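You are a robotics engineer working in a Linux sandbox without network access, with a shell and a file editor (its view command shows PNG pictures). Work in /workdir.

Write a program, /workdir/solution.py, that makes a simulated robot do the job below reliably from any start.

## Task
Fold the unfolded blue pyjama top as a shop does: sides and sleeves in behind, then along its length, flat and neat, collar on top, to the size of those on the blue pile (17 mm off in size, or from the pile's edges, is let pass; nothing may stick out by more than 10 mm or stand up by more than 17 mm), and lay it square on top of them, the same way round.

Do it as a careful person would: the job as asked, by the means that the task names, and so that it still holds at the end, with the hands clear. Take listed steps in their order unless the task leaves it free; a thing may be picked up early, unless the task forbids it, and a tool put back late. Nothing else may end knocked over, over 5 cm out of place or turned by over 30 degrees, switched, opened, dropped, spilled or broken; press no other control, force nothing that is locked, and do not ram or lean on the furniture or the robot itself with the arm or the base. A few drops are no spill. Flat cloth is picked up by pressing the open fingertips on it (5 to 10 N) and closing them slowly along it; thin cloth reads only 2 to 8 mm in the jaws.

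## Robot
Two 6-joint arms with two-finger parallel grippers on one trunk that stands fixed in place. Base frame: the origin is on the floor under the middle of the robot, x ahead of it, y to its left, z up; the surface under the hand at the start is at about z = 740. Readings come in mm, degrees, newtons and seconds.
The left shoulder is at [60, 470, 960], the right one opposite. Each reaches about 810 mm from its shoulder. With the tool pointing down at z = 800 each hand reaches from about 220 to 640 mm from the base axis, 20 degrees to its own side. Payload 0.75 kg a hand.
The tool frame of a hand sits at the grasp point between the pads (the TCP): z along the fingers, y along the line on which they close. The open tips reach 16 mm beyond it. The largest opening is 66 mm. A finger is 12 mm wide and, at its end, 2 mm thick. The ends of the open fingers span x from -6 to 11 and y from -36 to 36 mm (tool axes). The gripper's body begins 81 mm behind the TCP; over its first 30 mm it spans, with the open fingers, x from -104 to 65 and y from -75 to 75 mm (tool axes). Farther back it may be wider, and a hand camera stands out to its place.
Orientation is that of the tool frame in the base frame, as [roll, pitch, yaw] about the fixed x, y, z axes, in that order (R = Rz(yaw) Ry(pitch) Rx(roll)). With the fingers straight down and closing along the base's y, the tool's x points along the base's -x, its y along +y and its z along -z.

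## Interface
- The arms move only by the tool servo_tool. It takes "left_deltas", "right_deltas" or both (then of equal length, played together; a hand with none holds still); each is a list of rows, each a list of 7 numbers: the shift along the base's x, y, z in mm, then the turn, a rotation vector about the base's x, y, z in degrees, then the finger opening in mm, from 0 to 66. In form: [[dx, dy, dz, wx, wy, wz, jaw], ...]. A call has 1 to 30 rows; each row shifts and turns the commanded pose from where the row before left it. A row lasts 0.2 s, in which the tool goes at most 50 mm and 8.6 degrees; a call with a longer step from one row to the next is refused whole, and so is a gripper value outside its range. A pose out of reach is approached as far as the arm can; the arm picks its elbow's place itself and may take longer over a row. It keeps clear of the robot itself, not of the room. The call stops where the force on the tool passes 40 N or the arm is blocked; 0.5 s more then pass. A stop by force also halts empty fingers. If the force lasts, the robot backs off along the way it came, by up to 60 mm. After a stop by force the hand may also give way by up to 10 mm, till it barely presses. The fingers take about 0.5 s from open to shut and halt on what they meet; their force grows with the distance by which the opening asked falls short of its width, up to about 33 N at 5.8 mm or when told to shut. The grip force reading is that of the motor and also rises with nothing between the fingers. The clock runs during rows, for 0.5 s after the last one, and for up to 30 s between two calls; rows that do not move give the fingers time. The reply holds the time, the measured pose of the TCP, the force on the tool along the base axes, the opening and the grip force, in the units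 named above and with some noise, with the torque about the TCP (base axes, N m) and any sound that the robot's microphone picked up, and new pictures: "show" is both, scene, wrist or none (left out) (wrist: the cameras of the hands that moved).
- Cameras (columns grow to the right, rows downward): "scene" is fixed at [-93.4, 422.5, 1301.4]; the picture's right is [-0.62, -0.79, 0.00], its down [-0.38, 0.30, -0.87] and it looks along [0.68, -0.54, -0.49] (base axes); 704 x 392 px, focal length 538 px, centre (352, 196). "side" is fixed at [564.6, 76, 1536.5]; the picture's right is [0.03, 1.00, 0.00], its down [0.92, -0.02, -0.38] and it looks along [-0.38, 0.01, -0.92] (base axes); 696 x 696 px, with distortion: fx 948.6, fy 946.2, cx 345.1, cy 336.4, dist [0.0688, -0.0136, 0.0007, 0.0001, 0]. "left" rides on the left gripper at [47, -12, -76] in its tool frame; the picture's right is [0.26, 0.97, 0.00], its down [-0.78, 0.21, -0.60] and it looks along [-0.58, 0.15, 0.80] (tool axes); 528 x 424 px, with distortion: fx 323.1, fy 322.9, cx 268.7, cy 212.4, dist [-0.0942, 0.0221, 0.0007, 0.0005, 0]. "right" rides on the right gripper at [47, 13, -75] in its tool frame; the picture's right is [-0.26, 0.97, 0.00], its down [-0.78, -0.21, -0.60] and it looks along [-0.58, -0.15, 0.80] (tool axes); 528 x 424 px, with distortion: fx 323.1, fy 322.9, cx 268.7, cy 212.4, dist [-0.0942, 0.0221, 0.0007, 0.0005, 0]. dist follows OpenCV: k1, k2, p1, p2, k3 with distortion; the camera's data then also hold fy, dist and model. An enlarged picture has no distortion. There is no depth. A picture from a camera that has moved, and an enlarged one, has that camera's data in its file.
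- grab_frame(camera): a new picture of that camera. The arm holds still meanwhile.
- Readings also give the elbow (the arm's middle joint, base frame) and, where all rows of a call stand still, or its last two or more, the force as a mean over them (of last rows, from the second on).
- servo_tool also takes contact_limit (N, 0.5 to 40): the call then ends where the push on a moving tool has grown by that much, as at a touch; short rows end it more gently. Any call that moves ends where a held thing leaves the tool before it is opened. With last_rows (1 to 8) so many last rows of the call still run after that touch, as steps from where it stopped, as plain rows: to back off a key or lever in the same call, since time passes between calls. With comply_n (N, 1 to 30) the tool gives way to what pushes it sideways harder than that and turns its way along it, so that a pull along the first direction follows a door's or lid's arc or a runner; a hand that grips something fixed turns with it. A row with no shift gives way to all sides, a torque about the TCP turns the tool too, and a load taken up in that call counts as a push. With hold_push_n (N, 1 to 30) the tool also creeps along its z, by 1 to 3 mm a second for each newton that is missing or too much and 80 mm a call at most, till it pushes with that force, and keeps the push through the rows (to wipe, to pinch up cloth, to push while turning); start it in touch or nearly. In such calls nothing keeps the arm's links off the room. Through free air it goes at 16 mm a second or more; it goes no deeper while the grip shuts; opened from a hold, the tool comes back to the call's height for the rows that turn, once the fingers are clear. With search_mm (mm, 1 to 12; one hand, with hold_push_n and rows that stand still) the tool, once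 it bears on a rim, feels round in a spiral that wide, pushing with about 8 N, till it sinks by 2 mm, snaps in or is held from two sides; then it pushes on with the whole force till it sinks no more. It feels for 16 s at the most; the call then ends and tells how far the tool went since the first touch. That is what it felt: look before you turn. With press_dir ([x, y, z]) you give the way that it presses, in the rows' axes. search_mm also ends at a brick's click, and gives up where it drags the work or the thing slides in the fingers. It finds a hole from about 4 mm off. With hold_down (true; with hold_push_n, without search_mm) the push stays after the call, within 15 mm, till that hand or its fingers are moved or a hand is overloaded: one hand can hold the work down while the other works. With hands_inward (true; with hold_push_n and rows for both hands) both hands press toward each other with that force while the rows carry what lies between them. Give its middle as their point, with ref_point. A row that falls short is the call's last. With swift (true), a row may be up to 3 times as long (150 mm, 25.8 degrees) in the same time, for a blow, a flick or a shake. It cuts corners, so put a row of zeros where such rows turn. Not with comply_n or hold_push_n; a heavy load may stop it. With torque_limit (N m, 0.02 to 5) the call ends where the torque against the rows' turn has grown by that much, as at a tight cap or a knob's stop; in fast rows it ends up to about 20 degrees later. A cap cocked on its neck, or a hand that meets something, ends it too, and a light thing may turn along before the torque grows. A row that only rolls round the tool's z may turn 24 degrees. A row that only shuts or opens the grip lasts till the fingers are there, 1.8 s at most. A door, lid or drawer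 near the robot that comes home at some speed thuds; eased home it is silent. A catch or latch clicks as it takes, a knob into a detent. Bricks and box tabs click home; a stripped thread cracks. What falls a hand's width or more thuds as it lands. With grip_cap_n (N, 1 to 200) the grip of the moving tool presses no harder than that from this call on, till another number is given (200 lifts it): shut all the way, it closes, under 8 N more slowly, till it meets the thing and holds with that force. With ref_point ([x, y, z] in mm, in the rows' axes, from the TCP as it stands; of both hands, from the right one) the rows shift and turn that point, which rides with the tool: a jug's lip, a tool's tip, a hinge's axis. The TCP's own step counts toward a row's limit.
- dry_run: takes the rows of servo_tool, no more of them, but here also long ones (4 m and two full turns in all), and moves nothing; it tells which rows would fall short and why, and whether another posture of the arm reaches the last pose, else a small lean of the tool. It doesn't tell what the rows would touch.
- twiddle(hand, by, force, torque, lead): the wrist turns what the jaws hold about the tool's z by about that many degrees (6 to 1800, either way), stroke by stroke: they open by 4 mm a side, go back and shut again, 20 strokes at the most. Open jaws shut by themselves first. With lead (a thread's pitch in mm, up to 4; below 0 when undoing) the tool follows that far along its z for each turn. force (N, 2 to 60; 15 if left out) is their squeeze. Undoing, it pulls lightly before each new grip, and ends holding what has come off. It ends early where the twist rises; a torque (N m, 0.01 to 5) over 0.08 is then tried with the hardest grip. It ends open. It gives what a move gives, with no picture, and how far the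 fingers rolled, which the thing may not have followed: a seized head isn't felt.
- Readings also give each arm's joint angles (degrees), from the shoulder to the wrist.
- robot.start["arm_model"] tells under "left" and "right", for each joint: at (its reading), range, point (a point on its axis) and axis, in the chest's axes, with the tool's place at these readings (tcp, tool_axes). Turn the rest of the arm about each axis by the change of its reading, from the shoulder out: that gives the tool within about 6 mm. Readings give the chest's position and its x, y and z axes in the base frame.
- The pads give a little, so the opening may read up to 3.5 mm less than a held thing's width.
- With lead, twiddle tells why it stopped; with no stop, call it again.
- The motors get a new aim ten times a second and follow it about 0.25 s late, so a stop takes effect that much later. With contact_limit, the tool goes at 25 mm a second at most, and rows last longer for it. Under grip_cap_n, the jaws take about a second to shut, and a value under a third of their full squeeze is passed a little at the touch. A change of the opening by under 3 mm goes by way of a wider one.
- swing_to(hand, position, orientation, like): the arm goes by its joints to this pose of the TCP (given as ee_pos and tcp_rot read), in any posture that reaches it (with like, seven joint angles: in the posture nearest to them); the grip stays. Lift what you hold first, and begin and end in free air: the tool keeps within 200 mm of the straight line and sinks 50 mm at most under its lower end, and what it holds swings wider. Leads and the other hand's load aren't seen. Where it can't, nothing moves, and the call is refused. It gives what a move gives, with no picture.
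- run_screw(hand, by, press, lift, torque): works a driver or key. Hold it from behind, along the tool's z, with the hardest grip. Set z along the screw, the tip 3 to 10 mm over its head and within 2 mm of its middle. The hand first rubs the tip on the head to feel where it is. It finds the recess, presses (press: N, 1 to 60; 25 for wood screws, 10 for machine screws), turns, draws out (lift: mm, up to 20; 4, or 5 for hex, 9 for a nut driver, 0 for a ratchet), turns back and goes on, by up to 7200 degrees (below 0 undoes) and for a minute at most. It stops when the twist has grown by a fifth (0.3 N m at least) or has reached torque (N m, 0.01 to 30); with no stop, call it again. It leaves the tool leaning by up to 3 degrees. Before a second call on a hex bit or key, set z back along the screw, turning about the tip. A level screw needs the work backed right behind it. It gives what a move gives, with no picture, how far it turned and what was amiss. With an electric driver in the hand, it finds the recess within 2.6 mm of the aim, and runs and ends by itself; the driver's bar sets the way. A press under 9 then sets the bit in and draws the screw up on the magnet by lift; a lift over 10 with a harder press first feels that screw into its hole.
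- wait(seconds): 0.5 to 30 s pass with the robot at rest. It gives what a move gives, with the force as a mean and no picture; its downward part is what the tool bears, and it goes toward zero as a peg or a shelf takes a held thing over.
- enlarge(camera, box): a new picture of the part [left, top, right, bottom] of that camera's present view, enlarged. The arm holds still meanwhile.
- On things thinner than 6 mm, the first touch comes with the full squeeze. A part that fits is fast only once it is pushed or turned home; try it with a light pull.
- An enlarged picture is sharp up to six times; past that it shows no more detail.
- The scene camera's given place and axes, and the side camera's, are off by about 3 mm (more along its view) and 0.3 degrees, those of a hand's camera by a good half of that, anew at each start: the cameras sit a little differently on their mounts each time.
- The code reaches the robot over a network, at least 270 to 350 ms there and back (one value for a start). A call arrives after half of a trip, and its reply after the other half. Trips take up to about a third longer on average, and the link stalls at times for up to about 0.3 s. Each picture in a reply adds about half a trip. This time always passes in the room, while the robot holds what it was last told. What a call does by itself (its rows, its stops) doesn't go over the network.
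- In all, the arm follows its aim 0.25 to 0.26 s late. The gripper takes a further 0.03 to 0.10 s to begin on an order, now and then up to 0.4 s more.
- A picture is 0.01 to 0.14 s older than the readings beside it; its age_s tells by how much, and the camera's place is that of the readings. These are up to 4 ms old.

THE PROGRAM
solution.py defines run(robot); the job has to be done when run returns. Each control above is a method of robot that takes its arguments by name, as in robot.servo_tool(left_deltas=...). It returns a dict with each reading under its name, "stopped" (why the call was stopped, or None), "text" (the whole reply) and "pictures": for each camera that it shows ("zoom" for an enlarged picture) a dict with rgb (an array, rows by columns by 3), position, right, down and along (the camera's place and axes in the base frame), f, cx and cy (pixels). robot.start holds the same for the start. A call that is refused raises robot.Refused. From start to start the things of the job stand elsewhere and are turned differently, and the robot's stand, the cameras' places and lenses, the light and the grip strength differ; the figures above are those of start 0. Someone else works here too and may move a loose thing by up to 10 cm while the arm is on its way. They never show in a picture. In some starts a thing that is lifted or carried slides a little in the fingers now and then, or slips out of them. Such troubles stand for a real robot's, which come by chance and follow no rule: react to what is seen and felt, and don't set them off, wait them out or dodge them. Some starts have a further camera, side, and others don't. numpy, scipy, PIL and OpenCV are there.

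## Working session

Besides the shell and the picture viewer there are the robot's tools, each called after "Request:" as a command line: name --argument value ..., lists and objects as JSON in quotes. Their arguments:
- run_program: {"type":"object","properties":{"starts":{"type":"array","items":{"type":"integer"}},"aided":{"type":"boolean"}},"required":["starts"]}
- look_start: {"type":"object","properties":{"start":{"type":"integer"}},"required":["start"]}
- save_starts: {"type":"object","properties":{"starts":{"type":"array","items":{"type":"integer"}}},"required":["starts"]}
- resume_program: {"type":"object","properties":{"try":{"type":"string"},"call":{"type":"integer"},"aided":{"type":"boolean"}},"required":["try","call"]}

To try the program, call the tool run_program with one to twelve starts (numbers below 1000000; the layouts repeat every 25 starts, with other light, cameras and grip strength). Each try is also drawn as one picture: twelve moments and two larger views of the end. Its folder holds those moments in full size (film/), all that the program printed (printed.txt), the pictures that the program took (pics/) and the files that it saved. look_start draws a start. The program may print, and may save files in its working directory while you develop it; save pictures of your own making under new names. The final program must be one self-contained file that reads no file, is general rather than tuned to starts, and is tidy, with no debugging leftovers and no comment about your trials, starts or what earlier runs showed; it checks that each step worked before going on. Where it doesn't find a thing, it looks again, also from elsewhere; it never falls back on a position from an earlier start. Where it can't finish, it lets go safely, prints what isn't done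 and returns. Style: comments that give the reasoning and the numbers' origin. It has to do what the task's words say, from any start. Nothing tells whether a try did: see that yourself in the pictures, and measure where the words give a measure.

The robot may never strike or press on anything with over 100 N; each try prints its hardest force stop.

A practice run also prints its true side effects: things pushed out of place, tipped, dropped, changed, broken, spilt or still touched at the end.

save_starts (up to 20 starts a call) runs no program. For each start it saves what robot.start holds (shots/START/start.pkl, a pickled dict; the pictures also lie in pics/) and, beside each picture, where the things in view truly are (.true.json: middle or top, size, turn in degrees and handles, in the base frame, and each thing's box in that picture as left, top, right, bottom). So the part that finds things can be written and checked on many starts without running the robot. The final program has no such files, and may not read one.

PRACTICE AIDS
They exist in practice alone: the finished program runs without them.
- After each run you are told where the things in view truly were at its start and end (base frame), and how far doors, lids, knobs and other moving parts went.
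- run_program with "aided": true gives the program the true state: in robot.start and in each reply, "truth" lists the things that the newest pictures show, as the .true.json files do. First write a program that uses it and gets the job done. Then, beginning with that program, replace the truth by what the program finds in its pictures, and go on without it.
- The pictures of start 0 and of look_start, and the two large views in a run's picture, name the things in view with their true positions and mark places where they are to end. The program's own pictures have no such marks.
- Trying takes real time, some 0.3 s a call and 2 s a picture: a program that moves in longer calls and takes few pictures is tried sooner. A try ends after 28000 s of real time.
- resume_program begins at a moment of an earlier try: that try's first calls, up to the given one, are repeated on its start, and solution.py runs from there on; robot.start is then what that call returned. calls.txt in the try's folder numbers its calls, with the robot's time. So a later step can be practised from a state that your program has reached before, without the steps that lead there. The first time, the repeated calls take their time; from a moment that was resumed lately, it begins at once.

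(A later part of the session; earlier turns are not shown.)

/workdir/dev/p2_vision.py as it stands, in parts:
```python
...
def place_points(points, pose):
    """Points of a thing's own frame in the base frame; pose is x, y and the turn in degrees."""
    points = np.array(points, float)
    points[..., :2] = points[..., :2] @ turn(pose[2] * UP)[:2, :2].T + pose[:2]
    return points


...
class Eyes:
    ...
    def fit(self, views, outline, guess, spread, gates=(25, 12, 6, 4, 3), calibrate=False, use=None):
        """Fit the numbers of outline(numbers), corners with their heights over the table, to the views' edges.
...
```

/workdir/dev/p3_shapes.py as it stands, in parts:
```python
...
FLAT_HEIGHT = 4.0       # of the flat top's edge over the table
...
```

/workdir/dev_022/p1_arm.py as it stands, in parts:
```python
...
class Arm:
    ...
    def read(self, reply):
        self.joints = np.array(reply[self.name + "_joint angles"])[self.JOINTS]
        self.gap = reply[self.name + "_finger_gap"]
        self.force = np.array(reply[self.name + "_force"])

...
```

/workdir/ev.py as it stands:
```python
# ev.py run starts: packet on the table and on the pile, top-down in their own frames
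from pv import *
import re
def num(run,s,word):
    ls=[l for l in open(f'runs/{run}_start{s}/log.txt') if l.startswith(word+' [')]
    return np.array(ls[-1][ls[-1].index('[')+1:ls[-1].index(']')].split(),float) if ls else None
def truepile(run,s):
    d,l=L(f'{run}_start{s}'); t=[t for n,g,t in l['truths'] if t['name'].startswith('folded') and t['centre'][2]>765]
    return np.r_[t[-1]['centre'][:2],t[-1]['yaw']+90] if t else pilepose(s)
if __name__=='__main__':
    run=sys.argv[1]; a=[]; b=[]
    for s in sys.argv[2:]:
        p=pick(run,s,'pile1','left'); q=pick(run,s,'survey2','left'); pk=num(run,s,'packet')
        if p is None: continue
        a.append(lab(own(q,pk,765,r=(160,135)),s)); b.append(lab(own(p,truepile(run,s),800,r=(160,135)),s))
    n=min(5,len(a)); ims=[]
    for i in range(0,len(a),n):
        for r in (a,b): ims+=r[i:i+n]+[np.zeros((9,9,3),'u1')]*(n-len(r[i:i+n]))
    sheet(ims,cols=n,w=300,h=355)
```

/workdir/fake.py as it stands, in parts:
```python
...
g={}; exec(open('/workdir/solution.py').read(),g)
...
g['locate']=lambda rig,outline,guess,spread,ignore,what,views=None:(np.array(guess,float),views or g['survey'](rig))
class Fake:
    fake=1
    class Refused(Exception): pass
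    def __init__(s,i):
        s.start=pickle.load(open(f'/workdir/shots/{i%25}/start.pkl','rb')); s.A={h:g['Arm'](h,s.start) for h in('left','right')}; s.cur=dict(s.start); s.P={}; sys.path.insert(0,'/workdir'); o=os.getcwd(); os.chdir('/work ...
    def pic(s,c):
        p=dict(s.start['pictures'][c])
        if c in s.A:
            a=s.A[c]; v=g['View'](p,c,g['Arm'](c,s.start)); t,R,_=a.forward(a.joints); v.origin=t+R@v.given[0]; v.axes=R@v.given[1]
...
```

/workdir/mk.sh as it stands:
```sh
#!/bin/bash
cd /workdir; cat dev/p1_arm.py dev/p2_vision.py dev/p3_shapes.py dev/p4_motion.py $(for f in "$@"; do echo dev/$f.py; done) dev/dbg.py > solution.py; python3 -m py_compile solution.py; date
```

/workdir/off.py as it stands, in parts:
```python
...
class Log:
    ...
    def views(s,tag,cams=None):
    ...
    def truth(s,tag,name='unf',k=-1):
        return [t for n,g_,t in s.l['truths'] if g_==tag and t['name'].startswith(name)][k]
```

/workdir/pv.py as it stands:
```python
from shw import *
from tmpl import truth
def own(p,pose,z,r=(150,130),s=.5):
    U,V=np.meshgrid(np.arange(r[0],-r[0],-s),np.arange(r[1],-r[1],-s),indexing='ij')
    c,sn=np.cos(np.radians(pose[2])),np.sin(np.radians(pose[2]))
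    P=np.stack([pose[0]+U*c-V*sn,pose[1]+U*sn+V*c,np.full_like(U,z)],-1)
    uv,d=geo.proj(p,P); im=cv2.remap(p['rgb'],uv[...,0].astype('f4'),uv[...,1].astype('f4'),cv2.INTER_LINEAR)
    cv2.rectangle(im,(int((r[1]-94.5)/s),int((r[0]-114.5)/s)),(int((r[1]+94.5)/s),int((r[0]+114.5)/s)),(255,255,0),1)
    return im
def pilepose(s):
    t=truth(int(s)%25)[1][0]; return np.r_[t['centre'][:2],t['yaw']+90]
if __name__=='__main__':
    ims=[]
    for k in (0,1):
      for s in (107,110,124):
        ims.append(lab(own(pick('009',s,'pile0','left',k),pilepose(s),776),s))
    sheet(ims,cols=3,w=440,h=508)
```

```bash
cd /workdir && cat dev/p1_arm.py dev/p4_motion.py
```

```text
import numpy as np
import cv2
from scipy.spatial.transform import Rotation

UP = np.array([0.0, 0.0, 1.0])
TIP = 16.0            # the fingertips reach this far beyond the TCP
WIDE_OPEN = 66.0


class Trouble(Exception):
    """A step that could not be done; the text says which."""


class Stopped(Trouble):
    """The robot ended a move early: it met something, or what it held has left the fingers."""


def turn(rotvec_deg):
    return Rotation.from_rotvec(rotvec_deg, degrees=True).as_matrix()


def turn_of(matrix):
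    return Rotation.from_matrix(matrix).as_rotvec(degrees=True)


def heading(angle_deg):
    """The level unit vector with this angle from the base's x."""
    return np.array([np.cos(np.radians(angle_deg)), np.sin(np.radians(angle_deg)), 0.0])


def angle_of(vector):
    return float(np.degrees(np.arctan2(vector[1], vector[0])))


def wrap(angle_deg):
    return (angle_deg + 180.0) % 360.0 - 180.0


def tool(yaw=0.0, lean=0.0, toward=0.0):
    """Tool axes: fingers down and closing along y, turned by yaw, then the tips leaned toward a heading."""
    return turn(lean * heading(toward - 90.0)) @ turn(yaw * UP) @ np.diag([-1.0, 1.0, -1.0])


class Arm:
    """One arm: its kinematics, the errors of its readings, and the command it was last given.

    The motors' readings are off by a fixed angle in each joint, which the
    calibration finds. All planning is in true poses of the point between the
    fingertips; this class turns those into the rows of servo_tool.
    """

    JOINTS = [0, 1, 3, 4, 5, 6]     # the third entry of the readings is a dummy
    HAND = 216.0                    # from the wrist's joint to the fingertips, by the arm's model
    REACH = 586.0                   # of the wrist: 606 stretched, but the shoulder's range ends before that
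    # Measured in free air: friction leaves each joint LAG degrees behind its command, and the
    # arm's weight adds SAG. Both grow with each mm that the hand reaches out from the joint.
    LAG = np.array([0.15, 0.34, 0.44, 0.08, 0.22, 0.17])
    LAG_PER_MM = np.array([0.0, 0.0016, 0.0, 0.0, 0.0, 0.0])
    SAG = np.array([0.0, 0.2, -0.36, 0.0, 0.0, 0.0])
    SAG_PER_MM = np.array([0.0, 0.0032, 0.0, 0.003, 0.0, 0.0])

    def __init__(self, name, start):
        self.name = name
        self.side = 1.0 if name == "left" else -1.0
        model, chest = start["arm_model"][name], np.array(start["chest position"])
        self.at = np.array(model["at"])[self.JOINTS]
        axis = np.array(model["axis"])[self.JOINTS]
        self.axis = axis / np.linalg.norm(axis, axis=1)[:, None]
        self.point = np.array(model["point"])[self.JOINTS] + chest
        self.limits = np.array(model["range"])[self.JOINTS].T
        self.tcp0 = np.array(model["tcp"]) + chest
        self.axes0 = Rotation.from_matrix(np.array(model["tool_axes"]).T).as_matrix()
        self.shoulder = self.point[1]
        self.offset = np.zeros(6)       # true joint angles less read ones
        self.drag = np.zeros(6)         # -1..1: the way each joint last moved
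        self.jaw = WIDE_OPEN
        self.read(start)
        self.reset_command()

    def forward(self, joints):
        """TCP, tool axes and Jacobian (mm and degrees per degree)."""
        rot, shift, axes, points = np.eye(3), np.zeros(3), [], []
        for axis, point, step in zip(self.axis, self.point, turn(self.axis * (joints - self.at)[:, None])):
            axes.append(rot @ axis)
            points.append(rot @ point + shift)
            shift = shift + rot @ (point - step @ point)
            rot = rot @ step
        tcp, axes = rot @ self.tcp0 + shift, np.array(axes)
        return tcp, rot @ self.axes0, np.vstack([np.radians(np.cross(axes, tcp - np.array(points))).T, axes.T])

    def inverse(self, tcp, axes, joints):
        """Joint angles for a pose, by damped Newton steps from a guess, and what is left of the error."""
        weight = np.array([1.0, 1.0, 1.0, 3.0, 3.0, 3.0])     # a degree counts as 3 mm, the hand being 200 mm long
        for _ in range(30):
            place, rot, jacobian = self.forward(joints)
            error = np.r_[tcp - place, turn_of(axes @ rot.T)] * weight
            if np.abs(error).max() < 0.03:
                break
            jacobian = jacobian * weight[:, None]
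            step = np.linalg.solve(jacobian.T @ jacobian + 0.01 * np.eye(6), jacobian.T @ error)
            joints = np.clip(joints + step / max(1.0, np.abs(step).max() / 15.0), *self.limits)
        return joints, float(np.linalg.norm(error))

    def within_reach(self, tip, axes, toward=None):
        """These tool axes, the tips leaned away from the shoulder (or toward a heading) as far as the reach demands."""
        toward = angle_of(tip - self.shoulder) if toward is None else toward
        for lean in range(60):
            leaned = turn(lean * heading(toward - 90.0)) @ axes
            if np.linalg.norm(tip - self.shoulder - self.HAND * leaned[:, 2]) < self.REACH:
                break
        return leaned

    def read(self, reply):
        self.joints = np.array(reply[self.name + "_joint angles"])[self.JOINTS]
        self.gap = reply[self.name + "_finger_gap"]
        self.force = np.array(reply[self.name + "_force"])

    def pose(self):
        """The true point between the fingertips and the true tool axes."""
        tcp, axes, _ = self.forward(self.joints + self.offset)
        return tcp + TIP * axes[:, 2], axes

    def lead(self, joints):
        """By how many degrees the command has to run ahead of these joint angles."""
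        levers = np.degrees(self.forward(joints)[2][2])
        return (self.LAG + self.LAG_PER_MM * np.abs(levers)) * self.drag + self.SAG + self.SAG_PER_MM * levers

    def rows(self, path, stride=1.0):
        """Rows for a path of (tip, axes, jaw), the command running ahead by each joint's lag."""
        rows, joints = [], self.joints
        for tip, axes, jaw in path:
            goal = self.inverse(tip - TIP * axes[:, 2], axes, joints + self.offset)[0] - self.offset
            self.drag = np.clip(self.drag + (goal - joints) / 0.3, -1.0, 1.0)
            joints = goal
            place, rot, _ = self.forward(joints + self.lead(joints))
            shift, spin = place - self.command[0], turn_of(rot @ self.command[1].T)
            share = stride / max(stride, np.linalg.norm(shift) / 49.5, np.linalg.norm(spin) / 8.5)    # a row's limits
            self.command = (self.command[0] + share * shift, turn(share * spin) @ self.command[1])
            self.aim, self.jaw = (tip, axes), float(np.clip(jaw, 0.0, WIDE_OPEN))
            rows.append([*(share * shift).tolist(), *(share * spin).tolist(), self.jaw])
        return rows

    def learn(self, gain):
        """After a move through free air, the arm's place shows where the robot's command truly is."""
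        place, rot, _ = self.forward(self.joints + self.lead(self.joints))
        gains = np.array([gain, gain, 1.0 if self.unsure else gain])      # unsure: the robot has changed its height
        self.command = (self.command[0] + gains * (place - self.command[0]),
                        turn(gain * turn_of(rot @ self.command[1].T)) @ self.command[1])
        self.unsure = False

    def reset_command(self):
        """At the start and after a stop, the command is where the arm stands."""
        self.command = self.forward(self.joints + self.lead(self.joints))[:2]
        self.aim, self.unsure = self.pose(), True


# ---------------------------------------------------------------- moving

class Rig:
    """The robot with its two arms and its eyes."""

    def __init__(self, robot):
        self.robot = robot
        self.left, self.right = Arm("left", robot.start), Arm("right", robot.start)
        self.arms = [self.left, self.right]
        self.eyes = Eyes(robot.start, {arm.name: arm for arm in self.arms})

    def take(self, reply):
        if "left_joint angles" in reply:
            for arm in self.arms:
                arm.read(reply)
        return self.eyes.views(reply)

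    def grab(self, *cameras):
        return [view for camera in cameras if camera in self.eyes.cameras
                for view in self.take(self.robot.grab_frame(camera=camera))]

    @staticmethod
    def paths(ways, pace):
        """One pose a row through each arm's waypoints (tip, axes, jaw); the arms pass them together."""
        paths = {arm: [] for arm in ways}
        now = {arm: (*arm.aim, arm.jaw) for arm in ways}
        for k in range(max(len(way) for way in ways.values())):
            goals = {arm: way[min(k, len(way) - 1)] for arm, way in ways.items()}
            goals = {arm: (tip, arm.within_reach(tip, axes), jaw) for arm, (tip, axes, jaw) in goals.items()}
            spins = {arm: turn_of(goals[arm][1] @ now[arm][1].T) for arm in ways}
            count = int(np.ceil(max(max(np.linalg.norm(goals[arm][0] - now[arm][0]) / pace,
                                        np.linalg.norm(spins[arm]) / 7.0, 1.0) for arm in ways) - 0.05))
            for arm, (tip, _, jaw) in goals.items():
                tip0, axes0, jaw0 = now[arm]
                paths[arm] += [(tip0 + (tip - tip0) * s, turn(spins[arm] * s) @ axes0, jaw)
                               for s in np.arange(1, count + 1) / count]
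            now = goals
        return paths

    @staticmethod
    def check(reply, arms):
        if reply["stopped"]:
            for arm in arms:
                arm.reset_command()
            raise Stopped("a move was stopped: " + reply["stopped"])

    def move(self, ways, pace=42.0, show="none", rest=0, gain=0.5):
        """Go through the waypoints at pace mm a row, rest for some rows, and give the views asked for."""
        swift = pace > 50.0
        paths = {arm: path + path[-1:] * rest for arm, path in self.paths(ways, pace).items()}
        rows = {arm: arm.rows(path, 3.0 if swift else 1.0) for arm, path in paths.items()}
        count = len(next(iter(rows.values())))
        for first in range(0, count, 30):
            reply = self.robot.servo_tool(show=show if first + 30 >= count else "none", swift=swift,
                                          **{arm.name + "_deltas": r[first:first + 30] for arm, r in rows.items()})
            views = self.take(reply)
            self.check(reply, ways)
        for arm in ways if gain else ():
            arm.learn(gain)
        return views

    def press(self, paths, force):
        """Follow paths of (tip, axes, jaw), one pose a row, while the tools press down with this force.

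        Only the steps from each path's first pose on count, so the hands go on from where they are.
        """
        rows = {}
        for arm, path in paths.items():
            tcps = [tip - TIP * axes[:, 2] for tip, axes, _ in path]
            rows[arm.name + "_deltas"] = [[*(tcps[k] - tcps[k - 1]).tolist(), *turn_of(path[k][1] @ path[k - 1][1].T).tolist(),
                                           float(path[k][2])] for k in range(1, len(path))]
            arm.command = (arm.command[0] + tcps[-1] - tcps[0], path[-1][1] @ path[0][1].T @ arm.command[1])
            arm.jaw = float(path[-1][2])
        reply = self.robot.servo_tool(hold_push_n=force, press_dir=[0, 0, -1], show="none", **rows)
        self.take(reply)
        self.check(reply, paths)
        for arm, path in paths.items():
            # The robot has sunk the command by itself: some 1.5 mm for each newton, the joints being soft.
            arm.drag[1], arm.unsure = 1.0, True
            arm.command[0][2] = arm.forward(arm.joints + arm.lead(arm.joints))[0][2] - 1.5 * force
            arm.aim = arm.pose()
```

```bash
cd /workdir && cat dev/p2_vision.py dev/p3_shapes.py
```

```text
# ---------------------------------------------------------------- seeing

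class View:
    """A picture, the place of its camera, and the points where blue cloth borders on the table."""

    def __init__(self, picture, camera, arm=None):
        self.camera, self.arm = camera, arm
        self.rgb = picture["rgb"]
        self.lens = np.array([[picture["f"], 0, picture["cx"]], [0, picture.get("fy", picture["f"]), picture["cy"]],
                              [0, 0, 1.0]])
        self.dist = np.array(picture.get("dist", np.zeros(5)), float)
        self.given = (np.array(picture["position"], float),
                      np.array([picture["right"], picture["down"], picture["along"]], float).T)
        if arm is not None:     # keep a hand camera's place in the tool's frame
            self.joints = arm.joints
            tcp, axes, _ = arm.forward(self.joints)
            self.given = (axes.T @ (self.given[0] - tcp), axes.T @ self.given[1])

    def segment(self, cast):
        """Sort the pixels; cast is the ratio of blue to red that this camera gives to white."""
        smooth = cv2.GaussianBlur(self.rgb.astype(np.float32), (0, 0), 0.9)
        red, blue = smooth[..., 0] * cast, smooth[..., 2]
        # The cloth has 1.73 times as much blue as red and the table as much of each; the
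        # robot's black parts stay under 58 of 255.
        self.lit = smooth.max(axis=2) > 58
        self.cloth = cv2.morphologyEx(((blue > 1.32 * red) & self.lit).astype(np.uint8), cv2.MORPH_OPEN,
                                      np.ones((3, 3), np.uint8))
        self.bare = self.lit & (blue < 1.2 * red)
        contours = [c[:, 0] for c in cv2.findContours(self.cloth, cv2.RETR_LIST, cv2.CHAIN_APPROX_NONE)[0]
                    if len(c) > 60]
        pixels = np.vstack([c[::3] for c in contours] + [np.zeros((0, 2))]).astype(np.float32)
        along = np.vstack([(np.roll(c, -3, 0) - np.roll(c, 3, 0))[::3] for c in contours] + [np.zeros((0, 2))])
        outward = np.c_[-along[:, 1], along[:, 0]] / np.maximum(np.linalg.norm(along, axis=1), 1e-6)[:, None]
        self.edge = self.outward = np.zeros((0, 3))
        if len(pixels) == 0:
            return
        # Across a true edge the surplus of blue falls to nothing while red rises; where a
        # finger hides the cloth, red falls too. The edge is where half of the surplus is gone.
        steps = np.arange(-4.0, 5.1, 1.0)
        probe = (pixels[:, None] + steps[:, None] * outward[:, None]).astype(np.float32)
        surplus, reds = (cv2.remap(layer, probe, None, cv2.INTER_LINEAR, borderValue=0) for layer in (blue - red, red))
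        inside, outside = surplus[:, :2].mean(axis=1), surplus[:, -2:].mean(axis=1)
        good = (inside > 15) & (outside < 0.35 * inside)
        good &= (reds[:, -2:].min(axis=1) > 1.1 * reds[:, :2].mean(axis=1)) & (reds[:, 0] > 0)
        good &= reds.min(axis=1) > 0.55 * reds[:, 0]
        level = (surplus - outside[:, None]) / np.maximum(inside - outside, 1.0)[:, None]
        shift = steps[0] - 0.5 + np.clip(2.0 * level - 0.5, 0.0, 1.0).sum(axis=1)
        if good.any():
            pixels = (pixels + shift[:, None] * outward)[good]
            self.edge = self.rays(pixels)
            self.outward = self.rays(pixels + outward[good]) - self.edge

    def rays(self, pixels):
        """Directions through pixels, in the camera's axes."""
        flat = cv2.undistortPoints(np.asarray(pixels, float).reshape(-1, 1, 2), self.lens, self.dist)[:, 0]
        return np.c_[flat, np.ones(len(flat))]

    def place(self, mount):
        """Put the camera where it truly is, given the error of its mount (a shift and a turn)."""
        self.origin, self.axes = self.given[0] + mount[:3], turn(mount[3:]) @ self.given[1]
        self.frame = np.eye(3)
        if self.arm is not None:
            self.tcp, self.frame, self.jacobian = self.arm.forward(self.joints + self.arm.offset)
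            self.origin, self.axes = self.tcp + self.frame @ self.origin, self.frame @ self.axes

    def on_plane(self, rays, height):
        """Where rays meet a level plane, and their course for each mm of height."""
        ways = rays @ self.axes.T
        drift = ways / np.minimum(ways[:, 2:], -1e-3)
        return self.origin + drift * (height - self.origin[2]), drift

    def sample(self, layer, points):
        """A layer of the picture at points of the room; 0 where they are out of view."""
        local = (points - self.origin) @ self.axes
        depth = np.maximum(local[..., 2], 1e-3)
        x, y = local[..., 0] / depth, local[..., 1] / depth
        r2 = np.minimum(x * x + y * y, 4.0)
        k1, k2, p1, p2, _ = self.dist
        grow = 1 + k1 * r2 + k2 * r2 * r2
        u = self.lens[0, 0] * (x * grow + 2 * p1 * x * y + p2 * (r2 + 2 * x * x)) + self.lens[0, 2]
        v = self.lens[1, 1] * (y * grow + 2 * p2 * x * y + p1 * (r2 + 2 * y * y)) + self.lens[1, 2]
        grid = np.clip(np.stack([u, v], axis=-1), -9.0, 9999.0).astype(np.float32)
        grid[r2 >= 4.0] = -9.0
        return cv2.remap(layer, grid, None, cv2.INTER_LINEAR, borderValue=0)


def place_points(points, pose):
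    """Points of a thing's own frame in the base frame; pose is x, y and the turn in degrees."""
    points = np.array(points, float)
    points[..., :2] = points[..., :2] @ turn(pose[2] * UP)[:2, :2].T + pose[:2]
    return points


def own_points(points, pose):
    return (np.asarray(points, float)[..., :2] - pose[:2]) @ turn(pose[2] * UP)[:2, :2]


def nearest_side(ground, drift, outward, polygon, use=None):
    """For each ray the nearest side of an anticlockwise polygon that faces the same way as its edge.

    A ray meets the table at ground and lies drift farther on for each mm of height.
    Gives the side, how far along it the ray passes, its outward normal and the distance.
    """
    sides = np.roll(polygon, -1, axis=0) - polygon
    heights, sides = polygon[:, 2] + sides[:, 2] / 2, sides[:, :2]
    normals = np.c_[sides[:, 1], -sides[:, 0]] / np.linalg.norm(sides, axis=1)[:, None]
    offsets = ground[:, None] + drift[:, None] * heights[:, None] - polygon[:, :2]
    share = np.clip((offsets * sides).sum(axis=2) / (sides * sides).sum(axis=1), 0.0, 1.0)
    distance = np.linalg.norm(offsets - share[..., None] * sides, axis=2)
    distance[outward @ normals.T < 0.7 * np.linalg.norm(outward, axis=1)[:, None]] = 1e4
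    if use is not None:
        distance[:, ~use] = 1e4
    side, each = distance.argmin(axis=1), np.arange(len(ground))
    return side, share[each, side], normals[side], distance[each, side]


class Eyes:
    """Takes pictures and fits outlines to them, and with the outlines the errors of arms and cameras."""

    # How far off each thing may be: a joint's reading in degrees, a camera's mount in mm and degrees.
    JOINT_SPREAD = [1.0, 0.8, 1.0, 2.5, 2.0, 2.0]
    HAND_MOUNT_SPREAD = [1.5, 1.5, 1.5, 0.25, 0.25, 0.25]
    FIXED_MOUNT_SPREAD = [3.0, 3.0, 5.0, 0.3, 0.3, 0.3]

    def __init__(self, start, arms):
        self.arms = arms
        self.cameras = list(start["pictures"])
        self.slots, spread = {}, []
        for key, values in ([((name, "joints"), self.JOINT_SPREAD) for name in arms]
                            + [((c, "mount"), self.HAND_MOUNT_SPREAD if c in arms else self.FIXED_MOUNT_SPREAD)
                               for c in self.cameras] + [("table", [2.0])]):
            self.slots[key] = slice(len(spread), len(spread) + len(values))
            spread += values
        self.errors = np.zeros(len(spread))
        self.certainty = np.diag(np.array(spread) ** -2.0)
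        self.cast = {}
        for camera, picture in start["pictures"].items():      # the white table is the reddest thing in view
            pixels = cv2.GaussianBlur(picture["rgb"].astype(np.float32), (0, 0), 1.5).reshape(-1, 3)
            grey = pixels[np.abs(np.log((pixels[:, 2] + 1) / (pixels[:, 0] + 1))) < 0.3]
            white = grey[grey[:, 0] > np.percentile(grey[:, 0], 93)]
            self.cast[camera] = float(np.median(white[:, 2] / white[:, 0]))

    @property
    def table(self):
        return 740.0 + float(self.errors[self.slots["table"]][0])

    def views(self, reply):
        found = []
        for camera, picture in reply["pictures"].items():
            view = View(picture, camera, self.arms.get(camera))
            view.segment(self.cast[camera])
            found.append(view)
        self.place(found)
        return found

    def place(self, views):
        for name, arm in self.arms.items():
            arm.offset = self.errors[self.slots[name, "joints"]].copy()
        for view in views:
            view.place(self.errors[self.slots[view.camera, "mount"]])

    def plan(self, views, points):
        """For a grid of points: 1 where the views show cloth, -1 where bare table, 0 where neither."""
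        votes = sum(v.sample(v.cloth.astype(np.float32) - v.bare, points) for v in views)
        return np.clip(votes, -1.0, 1.0)

    def fit(self, views, outline, guess, spread, gates=(25, 12, 6, 4, 3), calibrate=False, use=None):
        """Fit the numbers of outline(numbers), corners with their heights over the table, to the views' edges.

        Gauss-Newton; edge points farther off than the gate of a round are left out.
        With calibrate, the errors of arms and cameras are fitted along and kept.
        Gives the numbers and the edge points that were matched.
        """
        guess, count = np.array(guess, float), len(self.errors)
        numbers, known = guess.copy(), self.errors.copy()
        free = slice(0 if calibrate else count, None)
        for gate in gates:
            self.place(views)
            polygon = outline(numbers)
            moves = np.stack([(outline(numbers + 0.01 * e) - polygon) / 0.01 for e in np.eye(len(numbers))], axis=-1)
            normal = np.diag(np.r_[np.zeros(count), np.array(spread, float) ** -2.0])
            normal[:count, :count] = self.certainty
            pull = normal @ np.r_[known - self.errors, guess - numbers]
            matched = [np.zeros((0, 2))]
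            for view in views:
                ground, drift = view.on_plane(view.edge, self.table)
                outward = view.on_plane(view.edge + view.outward, self.table)[0] - ground
                side, share, n, distance = nearest_side(ground[:, :2], drift[:, :2], outward[:, :2], polygon, use)
                near = distance < gate
                if near.sum() < 5:
                    continue
                ground, drift, outward, side, share, n = (a[near] for a in (ground, drift, outward, side, share, n))
                after = (side + 1) % len(polygon)
                points = ground + drift * (polygon[side, 2] * (1 - share) + polygon[after, 2] * share)[:, None]
                miss = ((points - polygon[side])[:, :2] * n).sum(axis=1)
                # How the miss changes when the ray is shifted, then when the camera is shifted and turned.
                slope = np.c_[n, -(n * drift[:, :2]).sum(axis=1)]
                rows = np.zeros((len(miss), len(pull)))
                twist = np.radians(np.cross(points - view.origin, slope))
                rows[:, self.slots[view.camera, "mount"]] = np.c_[slope @ view.frame, twist @ view.frame]
                if view.arm is not None:
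                    twist = np.radians(np.cross(points - view.tcp, slope))
                    rows[:, self.slots[view.camera, "joints"]] = np.c_[slope, twist] @ view.jacobian
                rows[:, self.slots["table"]] = -slope[:, 2:]
                moved = moves[side] * (1 - share)[:, None, None] + moves[after] * share[:, None, None]
                rows[:, count:] = -(moved * slope[..., None]).sum(axis=1)
                # A point is good to about a pixel, and to the cloth's thickness where seen at a slant. Its
                # neighbours share its error, so a picture counts as no more than 40 independent points.
                error2 = 0.5 + (outward * outward).sum(axis=1) * 0.5 + 2.0 * slope[:, 2] ** 2
                weight = (1 - (distance[near] / gate) ** 2) ** 2 / error2 * min(0.4, 40.0 / len(miss))
                normal += rows.T @ (rows * weight[:, None])
                pull -= rows.T @ (miss * weight)
                matched.append(points[:, :2])
            covariance = np.linalg.inv(normal[free, free])
            step = covariance @ pull[free]
            numbers += step[-len(numbers):]
            if calibrate:
                self.errors += step[:count]
        if calibrate:
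            self.certainty = np.linalg.inv(covariance[:count, :count])
        self.place(views)
        return numbers, np.vstack(matched)


# ---------------------------------------------------------------- the top's shape

# The left half of a short-sleeved top, in its own frame: the origin is the middle of the hem and
# the collar lies toward -x. Hem corner, armpit, the cuff's two ends (the outer one is blunt),
# shoulder, the collar's foot and tip, and the neckline. The fit scales it to the top that is seen.
HALF_TOP = np.array([(0, 166), (-263, 166), (-247, 202.5), (-339, 260), (-348, 251), (-381, 196.5), (-410, 140),
                     (-440, 64), (-451, 53), (-438, 32), (-434, 0)], float)
FLAT_HEIGHT = 4.0       # of the flat top's edge over the table


def top_outline(numbers):
    """numbers: x, y, turn, and by how many percent the top is longer and wider than HALF_TOP."""
    whole = np.vstack([HALF_TOP, HALF_TOP[-2::-1] * [1, -1]])
    return place_points(np.c_[whole * (1 + numbers[3:5] / 100.0), np.full(len(whole), FLAT_HEIGHT)], numbers)


def table_grid(height, cell, x=(100.0, 800.0), y=(-560.0, 720.0)):
    xs, ys = np.meshgrid(np.arange(*x, cell), np.arange(*y, cell), indexing="ij")
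    return np.dstack([xs, ys, np.full_like(xs, height)])


def search(eyes, views, outline, ignore=None, turns=range(-180, 180, 5)):
    """A rough pose of an outline: it is slid and turned over the plan of the table.

    Cloth counts for a pose just inside the outline and against it just outside; the
    middle is left out, as a print may be white. Cloth within the polygon ignore is left out too.
    """
    cell, reach, band = 8.0, 44, np.ones((9, 9), np.uint8)
    grid = table_grid(eyes.table + outline[:, 2].mean(), cell)
    plan = eyes.plan(views, grid)
    if ignore is not None:
        cv2.fillPoly(plan, [np.round((ignore[:, :2] - grid[0, 0, :2]) / cell)[:, ::-1].astype(np.int32)], 0.0)
    plan, middle = np.pad(plan, reach), (outline.max(axis=0) + outline.min(axis=0)) / 2
    best = (-np.inf, None)
    for angle in turns:
        origin = -place_points(middle, [0, 0, angle])[:2]
        corners = place_points(outline, [*origin, angle])[:, 1::-1] / cell + reach
        shape = cv2.fillPoly(np.zeros((2 * reach + 1,) * 2, np.float32), [np.round(corners).astype(np.int32)], 1.0)
        score = cv2.matchTemplate(plan, 2 * shape - cv2.erode(shape, band) - cv2.dilate(shape, band), cv2.TM_CCORR)
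        row, column = np.unravel_index(score.argmax(), score.shape)
        if score[row, column] > best[0]:
            best = (score[row, column], np.r_[grid[row, column, :2] + origin, angle])
    return best[1]


def marks_along(outline):
    """Points every 5 mm or so along an anticlockwise outline, and the outward direction at each."""
    marks, normals = [], []
    for start, end in zip(outline, np.roll(outline, -1, axis=0)):
        count, normal = int(np.linalg.norm(end - start) / 5.0) + 1, np.cross(end - start, UP)
        marks.append(np.linspace(start, end, count, endpoint=False))
        normals.append(np.tile(normal / np.linalg.norm(normal), (count, 1)))
    return np.vstack(marks), np.vstack(normals)


def coverage(outline, matched):
    """The share of an outline's length along which edge points were found."""
    if len(matched) == 0:
        return 0.0
    marks = marks_along(outline)[0]
    return float((np.linalg.norm(marks[:, None, :2] - matched, axis=2).min(axis=1) < 8.0).mean())


MOVED = 0.15        # misplaced() is next to nothing for a flat thing in its place, and a sixth once it is 20 mm off


def misplaced(eyes, views, outline):
    """The share of the probes in view, 12 mm inside and outside an outline, that show table for cloth or cloth for table."""
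    marks, normals = marks_along(outline + eyes.table * UP)
    votes = eyes.plan(views, np.stack([marks - 12.0 * normals, marks + 12.0 * normals])) * [[1], [-1]]
    return float((votes < -0.5).sum() / max(20, (np.abs(votes) > 0.5).sum()))


ROLL_HEIGHT = 11.0      # a fold rolls to about twice this height, and is widest half-way up


def shoulder_line(half_width):
    """How far from the hem the shoulder's edge lies at this distance from the middle."""
    return float(np.interp(half_width, HALF_TOP[7:4:-1, 1], HALF_TOP[7:4:-1, 0]))


def strip_outline(numbers):
    """The top with its sides folded in: x, y, turn, then the half-widths at hem, middle and shoulder, left and right."""
    halves = []
    for side, (hem, middle, shoulder) in ((1, numbers[3:6]), (-1, numbers[6:9])):
        half = np.array([(0, hem - 30, FLAT_HEIGHT), (0, hem, ROLL_HEIGHT), (-200, middle, ROLL_HEIGHT),
                         (shoulder_line(shoulder), shoulder, ROLL_HEIGHT)]
                        + [(u, v, FLAT_HEIGHT) for u, v in HALF_TOP[7:]])
        halves.append(half * [1, side, 1])
    return place_points(np.vstack([halves[0], halves[1][-2::-1]]), numbers)


def lower_outline(numbers):
    """The hem's end of that strip: x, y, turn, and the half-widths at the hem and 170 mm from it."""
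    half = np.array([(0, numbers[3] - 30, FLAT_HEIGHT), (0, numbers[3], ROLL_HEIGHT), (-170, numbers[4], ROLL_HEIGHT)])
    return place_points(np.vstack([half, half[::-1] * [1, -1, 1]]), numbers)


def packet_outline(numbers, base=0.0):
    """A folded top, its collar toward +x: x, y and turn of its middle, length and width."""
    end, side = numbers[3] / 2, numbers[4] / 2
    tip = HALF_TOP[:, 0].min()
    half = np.array([(end + tip - u, v, 14.0) for u, v in HALF_TOP[:6:-1]]
                    + [(end + tip - shoulder_line(side), side, 18.0), (-end + 12, side, 18.0), (-end, side - 25, 16.0)])
    return place_points(np.vstack([half, half[:0:-1] * [1, -1, 1]]) + base * UP, numbers)


def collar_outline(numbers):
    """The collar's end of a folded top, which lies on the table: x, y and turn of the neckline's middle, half-width."""
    neck, side = HALF_TOP[-1, 0], numbers[3]
    half = np.array([(neck - u, v, 5.0) for u, v in HALF_TOP[:6:-1]]
                    + [(neck - shoulder_line(side), side, 8.0), (-32, side, 12.0)])
    return place_points(np.vstack([half, half[:0:-1] * [1, -1, 1]]), numbers)


FOLDED = np.array([229.0, 189.0])       # length and width of the tops on the pile
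PILE_HEIGHT = 42.0                      # two of them
# The left half of a top on the pile, seen from above: neckline, collar, shoulder, side and fold.
HALF_FOLDED = np.array([(96, 0), (99, 28), (108, 51), (97, 61), (88, 88), (-98, 88), (-109, 72), (-114, 35)], float)


def pile_outline(numbers):
    """numbers: x, y and turn of the upper top, its collar toward +x, and by how many percent it is larger."""
    whole = np.vstack([HALF_FOLDED, HALF_FOLDED[:0:-1] * [1, -1]]) * (1 + numbers[3] / 100.0)
    return place_points(np.c_[whole, np.full(len(whole), PILE_HEIGHT - 8.0)], numbers)
```

```bash
cd /workdir && sed -n 312,345p dev/p5_task.py; cat t_hem.py; cat st.py; cat fin.py; cat tips2.py
```

```text
    for attempt in range(4):
        if attempt:     # a sleeve that was missed or has slipped is taken a little deeper, where it now lies
            pinches = {arm: sleeve_pinch(rig, arm, top, np.add(tip, [0, -4])) for arm, tip in tips.items()}
            hover(rig, pinches, (90, 40))
        missed = grip(rig, pinches, 6.0, HOLDING)       # the hand that waits its turn holds the top in place
        for arm, tip in tips.items():
            if arm not in missed:
                fold_side(rig, arm, top, tip)
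        mark("survey1")   #dev
        views = survey(rig)
        tips = {arm: outermost(rig, views, top, arm.side) for arm in tips}
        say("outermost", list(tips.values()))   #dev
        tips = {arm: tip for arm, tip in tips.items() if tip[1] > FOLD_V + 45}
        if not tips:
            return find_strip(rig, top, pile, views)
    raise Trouble("a side could not be folded in")


# ---------------------------------------------------------------- folding along the length

SHOULDER_BITE = 25.0    # reaches past the shoulder's edge into the side that is folded over it
OVERLAP = 8.0           # the roll takes up length, so the collar goes this far beyond the hem
LAY_HEIGHT = 38.0       # of the fingertips as they let go: just over both halves
LAY_SHIFT = -7.0        # away from the pile: carrying shears the upper half toward it by about as much
FLIP = [(-217, 212, 0, 0), (-80, 175, 0, 0)]
FLIP_PACE = 150
SLIP = 0   #dev


def shoulder_axes(arm, yaw, pitch, twist):
    """Jaws that close along the strip. The wrists lean apart, or the two hands would meet."""
    return turn(pitch * heading(yaw - 90)) @ tool(yaw + arm.side * (90 - twist), 17, yaw - arm.side * 90)


from off import *
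from ev import num
def lower_outline(n):
    half=np.array([(0,n[3]-30,FLAT_HEIGHT),(0,n[3],ROLL_HEIGHT),(-170,n[4],ROLL_HEIGHT)])
    return place_points(np.vstack([half,half[::-1]*[1,-1,1]]),n)
for s in (307,318,324,301,310,314,300,302,323):
    L=Log('017',s); st=num('017',s,'strip'); old=num('017',s,'hem')
    t=L.truth('raise'); oc=np.array(t['own_corners']); t0=np.array(L.truth('survey1')['own_corners'])
    off=(st[3]-st[6])/2; mid=(st[4]-st[7])/2
    guess=np.r_[place_points([-(95+120-42),off*.6],st),st[2]+np.degrees((off-mid)/200)*.6,(st[3]+st[6])/2,(st[4]+st[7])/2]
    out=[]
    for cams in (('left','right'),None):
        V=L.views('raise',cams)
        n,sd,m=L.eyes.fit(V,lower_outline,guess,[6,8,2.5,3,3],gates=(25,20,12,8,5,4),use=np.array([1,1,0,1,1,1],bool))
        out.append(f"{n} {np.bincount(m[:,2].astype(int),minlength=6)}")
    print(s,'strip',st[:3],'off %.0f %.0f'%(off,mid),'true0',t0[:2,:2].mean(0),'true',oc[:2,:2].mean(0),'old',old,'guess',guess[:3],'\n    ',*out)
# st.py run: one line a start
import sys,glob,pickle,re,numpy as np
from ev import num
run=sys.argv[1]
for d in sorted(glob.glob(f'runs/{run}_start*'),key=lambda d:int(d.split('start')[1])):
    s=d.split('start')[1]; txt=open(d+'/log.txt').read(); l=pickle.load(open(d+'/log.pkl','rb')); T={}
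    for n,g,t in l['truths']:
        if t['name'].startswith('unf') and 'own_corners' in t: T[g]=t
    gaps=[','.join(re.findall(r'gap=([0-9.]+)',x)) for x in txt.split('\n') if len(x.split())>4 and x[0]=='#' and x.split()[4] in('close','hang')]
    o=f"{s} g {' '.join(gaps)}"
    st=num(run,s,'strip'); pk=num(run,s,'packet'); pl=num(run,s,'placed')
    if st is not None: o+=f' | st {st[2:].round().astype(int)}'
    if 'survey2' in T and pk is not None:
        t=T['survey2']; oc=np.array(t['own_corners']); h=oc[:2,:2].mean(0); u=np.array([np.cos(np.radians(pk[2])),np.sin(np.radians(pk[2]))]); nk=np.array(t['neck'][:2])-h
        o+=f" | pk {pk[3]:.0f}x{pk[4]:.0f} nk {nk@u:.0f},{nk@[-u[1],u[0]]:.0f} top {t['top_z']:.0f}"
    if pl is not None: o+=f" | pl {pl.round().astype(int)} top "+' '.join(f"{k[2:] if k[:2]=='t_' else ''}{T[k]['top_z']:.0f}" for k in T if k=='pile1' or k[:2]=='t_')
    P=[t for n,g,t in l['truths'] if t['name'].startswith('folded') and t['centre'][2]>765]
    if P: o+=f" pile {np.linalg.norm(np.subtract(P[-1]['centre'],P[0]['centre'])):.0f}"
    if 'Traceback' in txt or 'STOP' in txt: o+=' !! '+txt.strip().split('\n')[-1][:90]
    print(re.sub(r'\[ +','[',re.sub(' +',' ',o)))
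# fin.py run: final truth in the pile's frame
from ev import *
import glob
np.set_printoptions(precision=0,suppress=True,linewidth=220)
def fr(p,pose):
    c,s=np.cos(np.radians(pose[2])),np.sin(np.radians(pose[2])); p=np.array(p,float); d=p[...,:2]-pose[:2]
    return np.stack([d[...,0]*c+d[...,1]*s,-d[...,0]*s+d[...,1]*c],-1).round().astype(int)
if __name__=='__main__':
  run=sys.argv[1]
  for d in sorted(glob.glob(f'runs/{run}_start*')):
    s=d.split('start')[1]; l=pickle.load(open(d+'/log.pkl','rb')); pl=truepile(run,s); T={}
    for n,g,t in l['truths']:
        if t['name'].startswith('unf') and 'own_corners' in t: T[g]=t; last=t
    t=last; oc=fr(t['own_corners'],pl); nk=fr(t['neck'],pl)
    print(s,'cor',*fr(t['corners'],pl),'hem',*oc[:2],'tips',*oc[2:],'nk',nk,'shear',nk[1]-oc[:2,1].mean(),'z',*[f"{T[k]['top_z']-(740 if k[0]=='s' else 782):.0f}" for k in T if k in('survey2a','survey2','pile1') or k[:2]=='t_'][:],f"{t['top_z']-782:.0f}")
from fin import *
for run in sys.argv[1:]:
  o=run
  for d in sorted(glob.glob(f'runs/{run}_start*')):
    s=d.split('start')[1]
    try: l=pickle.load(open(d+'/log.pkl','rb')); st=num(run,s,'strip')
    except Exception: continue
    T={g:t for n,g,t in l['truths'] if t['name'].startswith('unf') and 'own_corners' in t}
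    if st is None or 'survey2' not in T: continue
    oc=fr(T['survey2']['own_corners'],st); o+=f" {s}:{oc[2,1]},{oc[3,1]}"
  print(o)
```

```bash
cd /workdir && cat off.py && cat > t_hem2.py <<'E'
from off import *
from ev import num
import glob,off
for d in sorted(glob.glob('runs/022_start*')):
    s=int(d.split('start')[1])
    L=Log('022',s); st=num('022',s,'strip'); old=num('022',s,'hem')
    t=L.truth('raise'); oc=np.array(t['own_corners'])
    class R: eyes=L.eyes
    out=[]
    for cams in (('left','right'),('left','right','scene'),None):
        V=L.views('raise',cams)
        us = np.arange(-260.0, 20.0, 3.0); strip=st; rig=R
        plan = rig.eyes.plan(V, place_points([[(u, v, rig.eyes.table + FLAT_HEIGHT) for u in us] for v in (-30, 0, 30)], strip))
        end = us[np.cumsum(plan.sum(axis=0)).argmax()]
        guess = [*place_points([end, 0.3 * (strip[3] - strip[6])], strip), strip[2], *(strip[3:5] + strip[6:8]) / 2]
        hem, matched = rig.eyes.fit(V, lower_outline, guess, [6, 8, 2.0, 3, 3], gates=(25, 20, 12, 8, 5, 4), use=np.arange(6) != 2)
        out.append(f"{end} {hem[:3]} {len(matched)}")
    print(s,[v.camera[0:2] for v in V],'true',oc[:2,:2].mean(0),'old',old[:3],'|',' | '.join(out))
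E
python3 t_hem2.py
```

```text
# offline: rebuild Eyes and Views from a run's log
import pickle,numpy as np,glob,sys
g={}
exec(''.join(open(f'/workdir/dev/{f}.py').read() for f in ('p1_arm','p2_vision','p3_shapes','p4_motion')),g)
globals().update({k:v for k,v in g.items() if not k.startswith('__')})
np.set_printoptions(precision=1,suppress=True,linewidth=200)
class Log:
    def __init__(s,run,start):
        s.l=pickle.load(open(f'/workdir/runs/{run}_start{start}/log.pkl','rb')); st=pickle.load(open(f'/workdir/shots/{int(start)%25}/start.pkl','rb'))
        s.arms={h:Arm(h,st) for h in('left','right')}; s.eyes=Eyes(st,s.arms); s.eyes.cast=s.l['cast']
    def views(s,tag,cams=None):
        out=[]
        for v in s.l['views']:
            if v['tag']==tag and (cams is None or v['camera'] in cams):
                w=View.__new__(View); w.camera=v['camera']; w.arm=None; w.rgb=v['rgb']; w.lens=v['lens']; w.dist=v['dist']; w.given=(v['origin'],v['axes']); w.n=v['n']
                w.segment(s.eyes.cast[w.camera]); out.append(w)
                if (w.camera,'mount') not in s.eyes.slots: s.eyes.slots[w.camera,'mount']=s.eyes.slots['scene','mount']
        s.eyes.errors[s.eyes.slots['table']]=s.l['errors'][-1]
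        s.eyes.place(out); return out
    def truth(s,tag,name='unf',k=-1):
        return [t for n,g_,t in s.l['truths'] if g_==tag and t['name'].startswith(name)][k]
575 ['sc', 'ri', 'le', 'si'] true [534. -24.] old [543.4 -20.8  -2.1] | -167.0 [539.2 -20.4  -1.8] 55 | -167.0 [539.  -20.6  -2.1] 119 | -170.0 [543.4 -20.8  -2.1] 274
576 ['sc', 'ri', 'le', 'si'] true [524.  -66.5] old [531.4 -64.5  -1.2] | -176.0 [532.6 -64.2  -1.2] 59 | -176.0 [532.6 -64.7  -1.3] 120 | -179.0 [531.4 -64.5  -1.2] 260
577 ['sc', 'ri', 'le', 'si'] true [530.5 -39.5] old [546.9 -37.8  -1. ] | -161.0 [554.  -36.3  -0.8] 45 | -167.0 [547.  -36.2  -0.6] 110 | -167.0 [547.  -37.8  -1. ] 237
578 ['sc', 'ri', 'le', 'si'] true [533.5 -54. ] old [542.2 -54.2  -0.6] | -176.0 [542.9 -56.5  -0.6] 35 | -176.0 [542.6 -53.9  -0.6] 105 | -176.0 [542.2 -54.2  -0.6] 239
579 ['sc', 'ri', 'le', 'si'] true [534.5 -45. ] old [538.2 -45.   -0.2] | -167.0 [544.6 -44.9  -0.1] 94 | -173.0 [544.3 -44.9  -0.1] 101 | -173.0 [538.2 -45.   -0.2] 226
580 ['sc', 'ri', 'le', 'si'] true [521.   -6.5] old [540.  -12.6   0.6] | -170.0 [540.3 -12.9   0.7] 66 | -173.0 [536.  -12.9   0.6] 111 | -170.0 [540.  -12.6   0.6] 251
582 ['sc', 'ri', 'le', 'si'] true [526.5 -30. ] old [539.6 -31.5  -0.9] | -170.0 [543.  -30.6  -1.7] 50 | -173.0 [539.5 -30.6  -0.7] 113 | -173.0 [539.6 -31.5  -0.9] 272
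583 ['sc', 'ri', 'le', 'si'] true [533.  -58.5] old [542.1 -54.5  -1.5] | -167.0 [545.  -54.2  -1.3] 76 | -167.0 [544.9 -54.5  -1.4] 129 | -170.0 [542.1 -54.5  -1.5] 273
585 ['sc', 'ri', 'le', 'si'] true [532.5 -55. ] old [540.3 -51.6  -1.1] | -167.0 [543.9 -52.1  -1.2] 92 | -167.0 [543.9 -52.   -1.2] 137 | -170.0 [540.3 -51.6  -1.1] 273
589 ['sc', 'ri', 'le', 'si'] true [539.5 -62. ] old [542.1 -63.2  -1.7] | -170.0 [545.2 -65.5  -2.1] 53 | -173.0 [543.1 -64.3  -1.6] 80 | -176.0 [542.1 -63.2  -1.7] 274
594 ['sc', 'ri', 'le', 'si'] true [534.  -40.5] old [542.2 -40.5   1. ] | -167.0 [544.6 -39.8   0.8] 66 | -167.0 [544.7 -40.    1.1] 131 | -170.0 [542.2 -40.5   1. ] 286
599 ['sc', 'ri', 'le', 'si'] true [535. -23.] old [544.1 -21.1   1.4] | -167.0 [547.8 -21.5   1.5] 85 | -167.0 [547.7 -21.4   1.3] 133 | -170.0 [544.1 -21.1   1.4] 286
```

```bash
cd /workdir && python3 - <<'E'
s=open('fake.py').read()
if 'find_hem' not in s:
    s=s.replace("class Fake:","g['find_hem']=lambda rig,views,strip:np.r_[g['place_points']([-171,0],strip),strip[2],92,92]\nclass Fake:",1)
    open('fake.py','w').write(s)
E
./mk.sh p5_task var; for s in 600 601 602 617; do echo $s; python3 fake.py $s | cut -c1-200 | head -8; done
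```

```text
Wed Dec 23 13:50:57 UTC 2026
600
Not done: laying the top square on the pile (the top does not lie neatly on the pile).
601
Not done: laying the top square on the pile (the top does not lie neatly on the pile).
602
Not done: laying the top square on the pile (the top does not lie neatly on the pile).
617
Not done: laying the top square on the pile (the top does not lie neatly on the pile).
```

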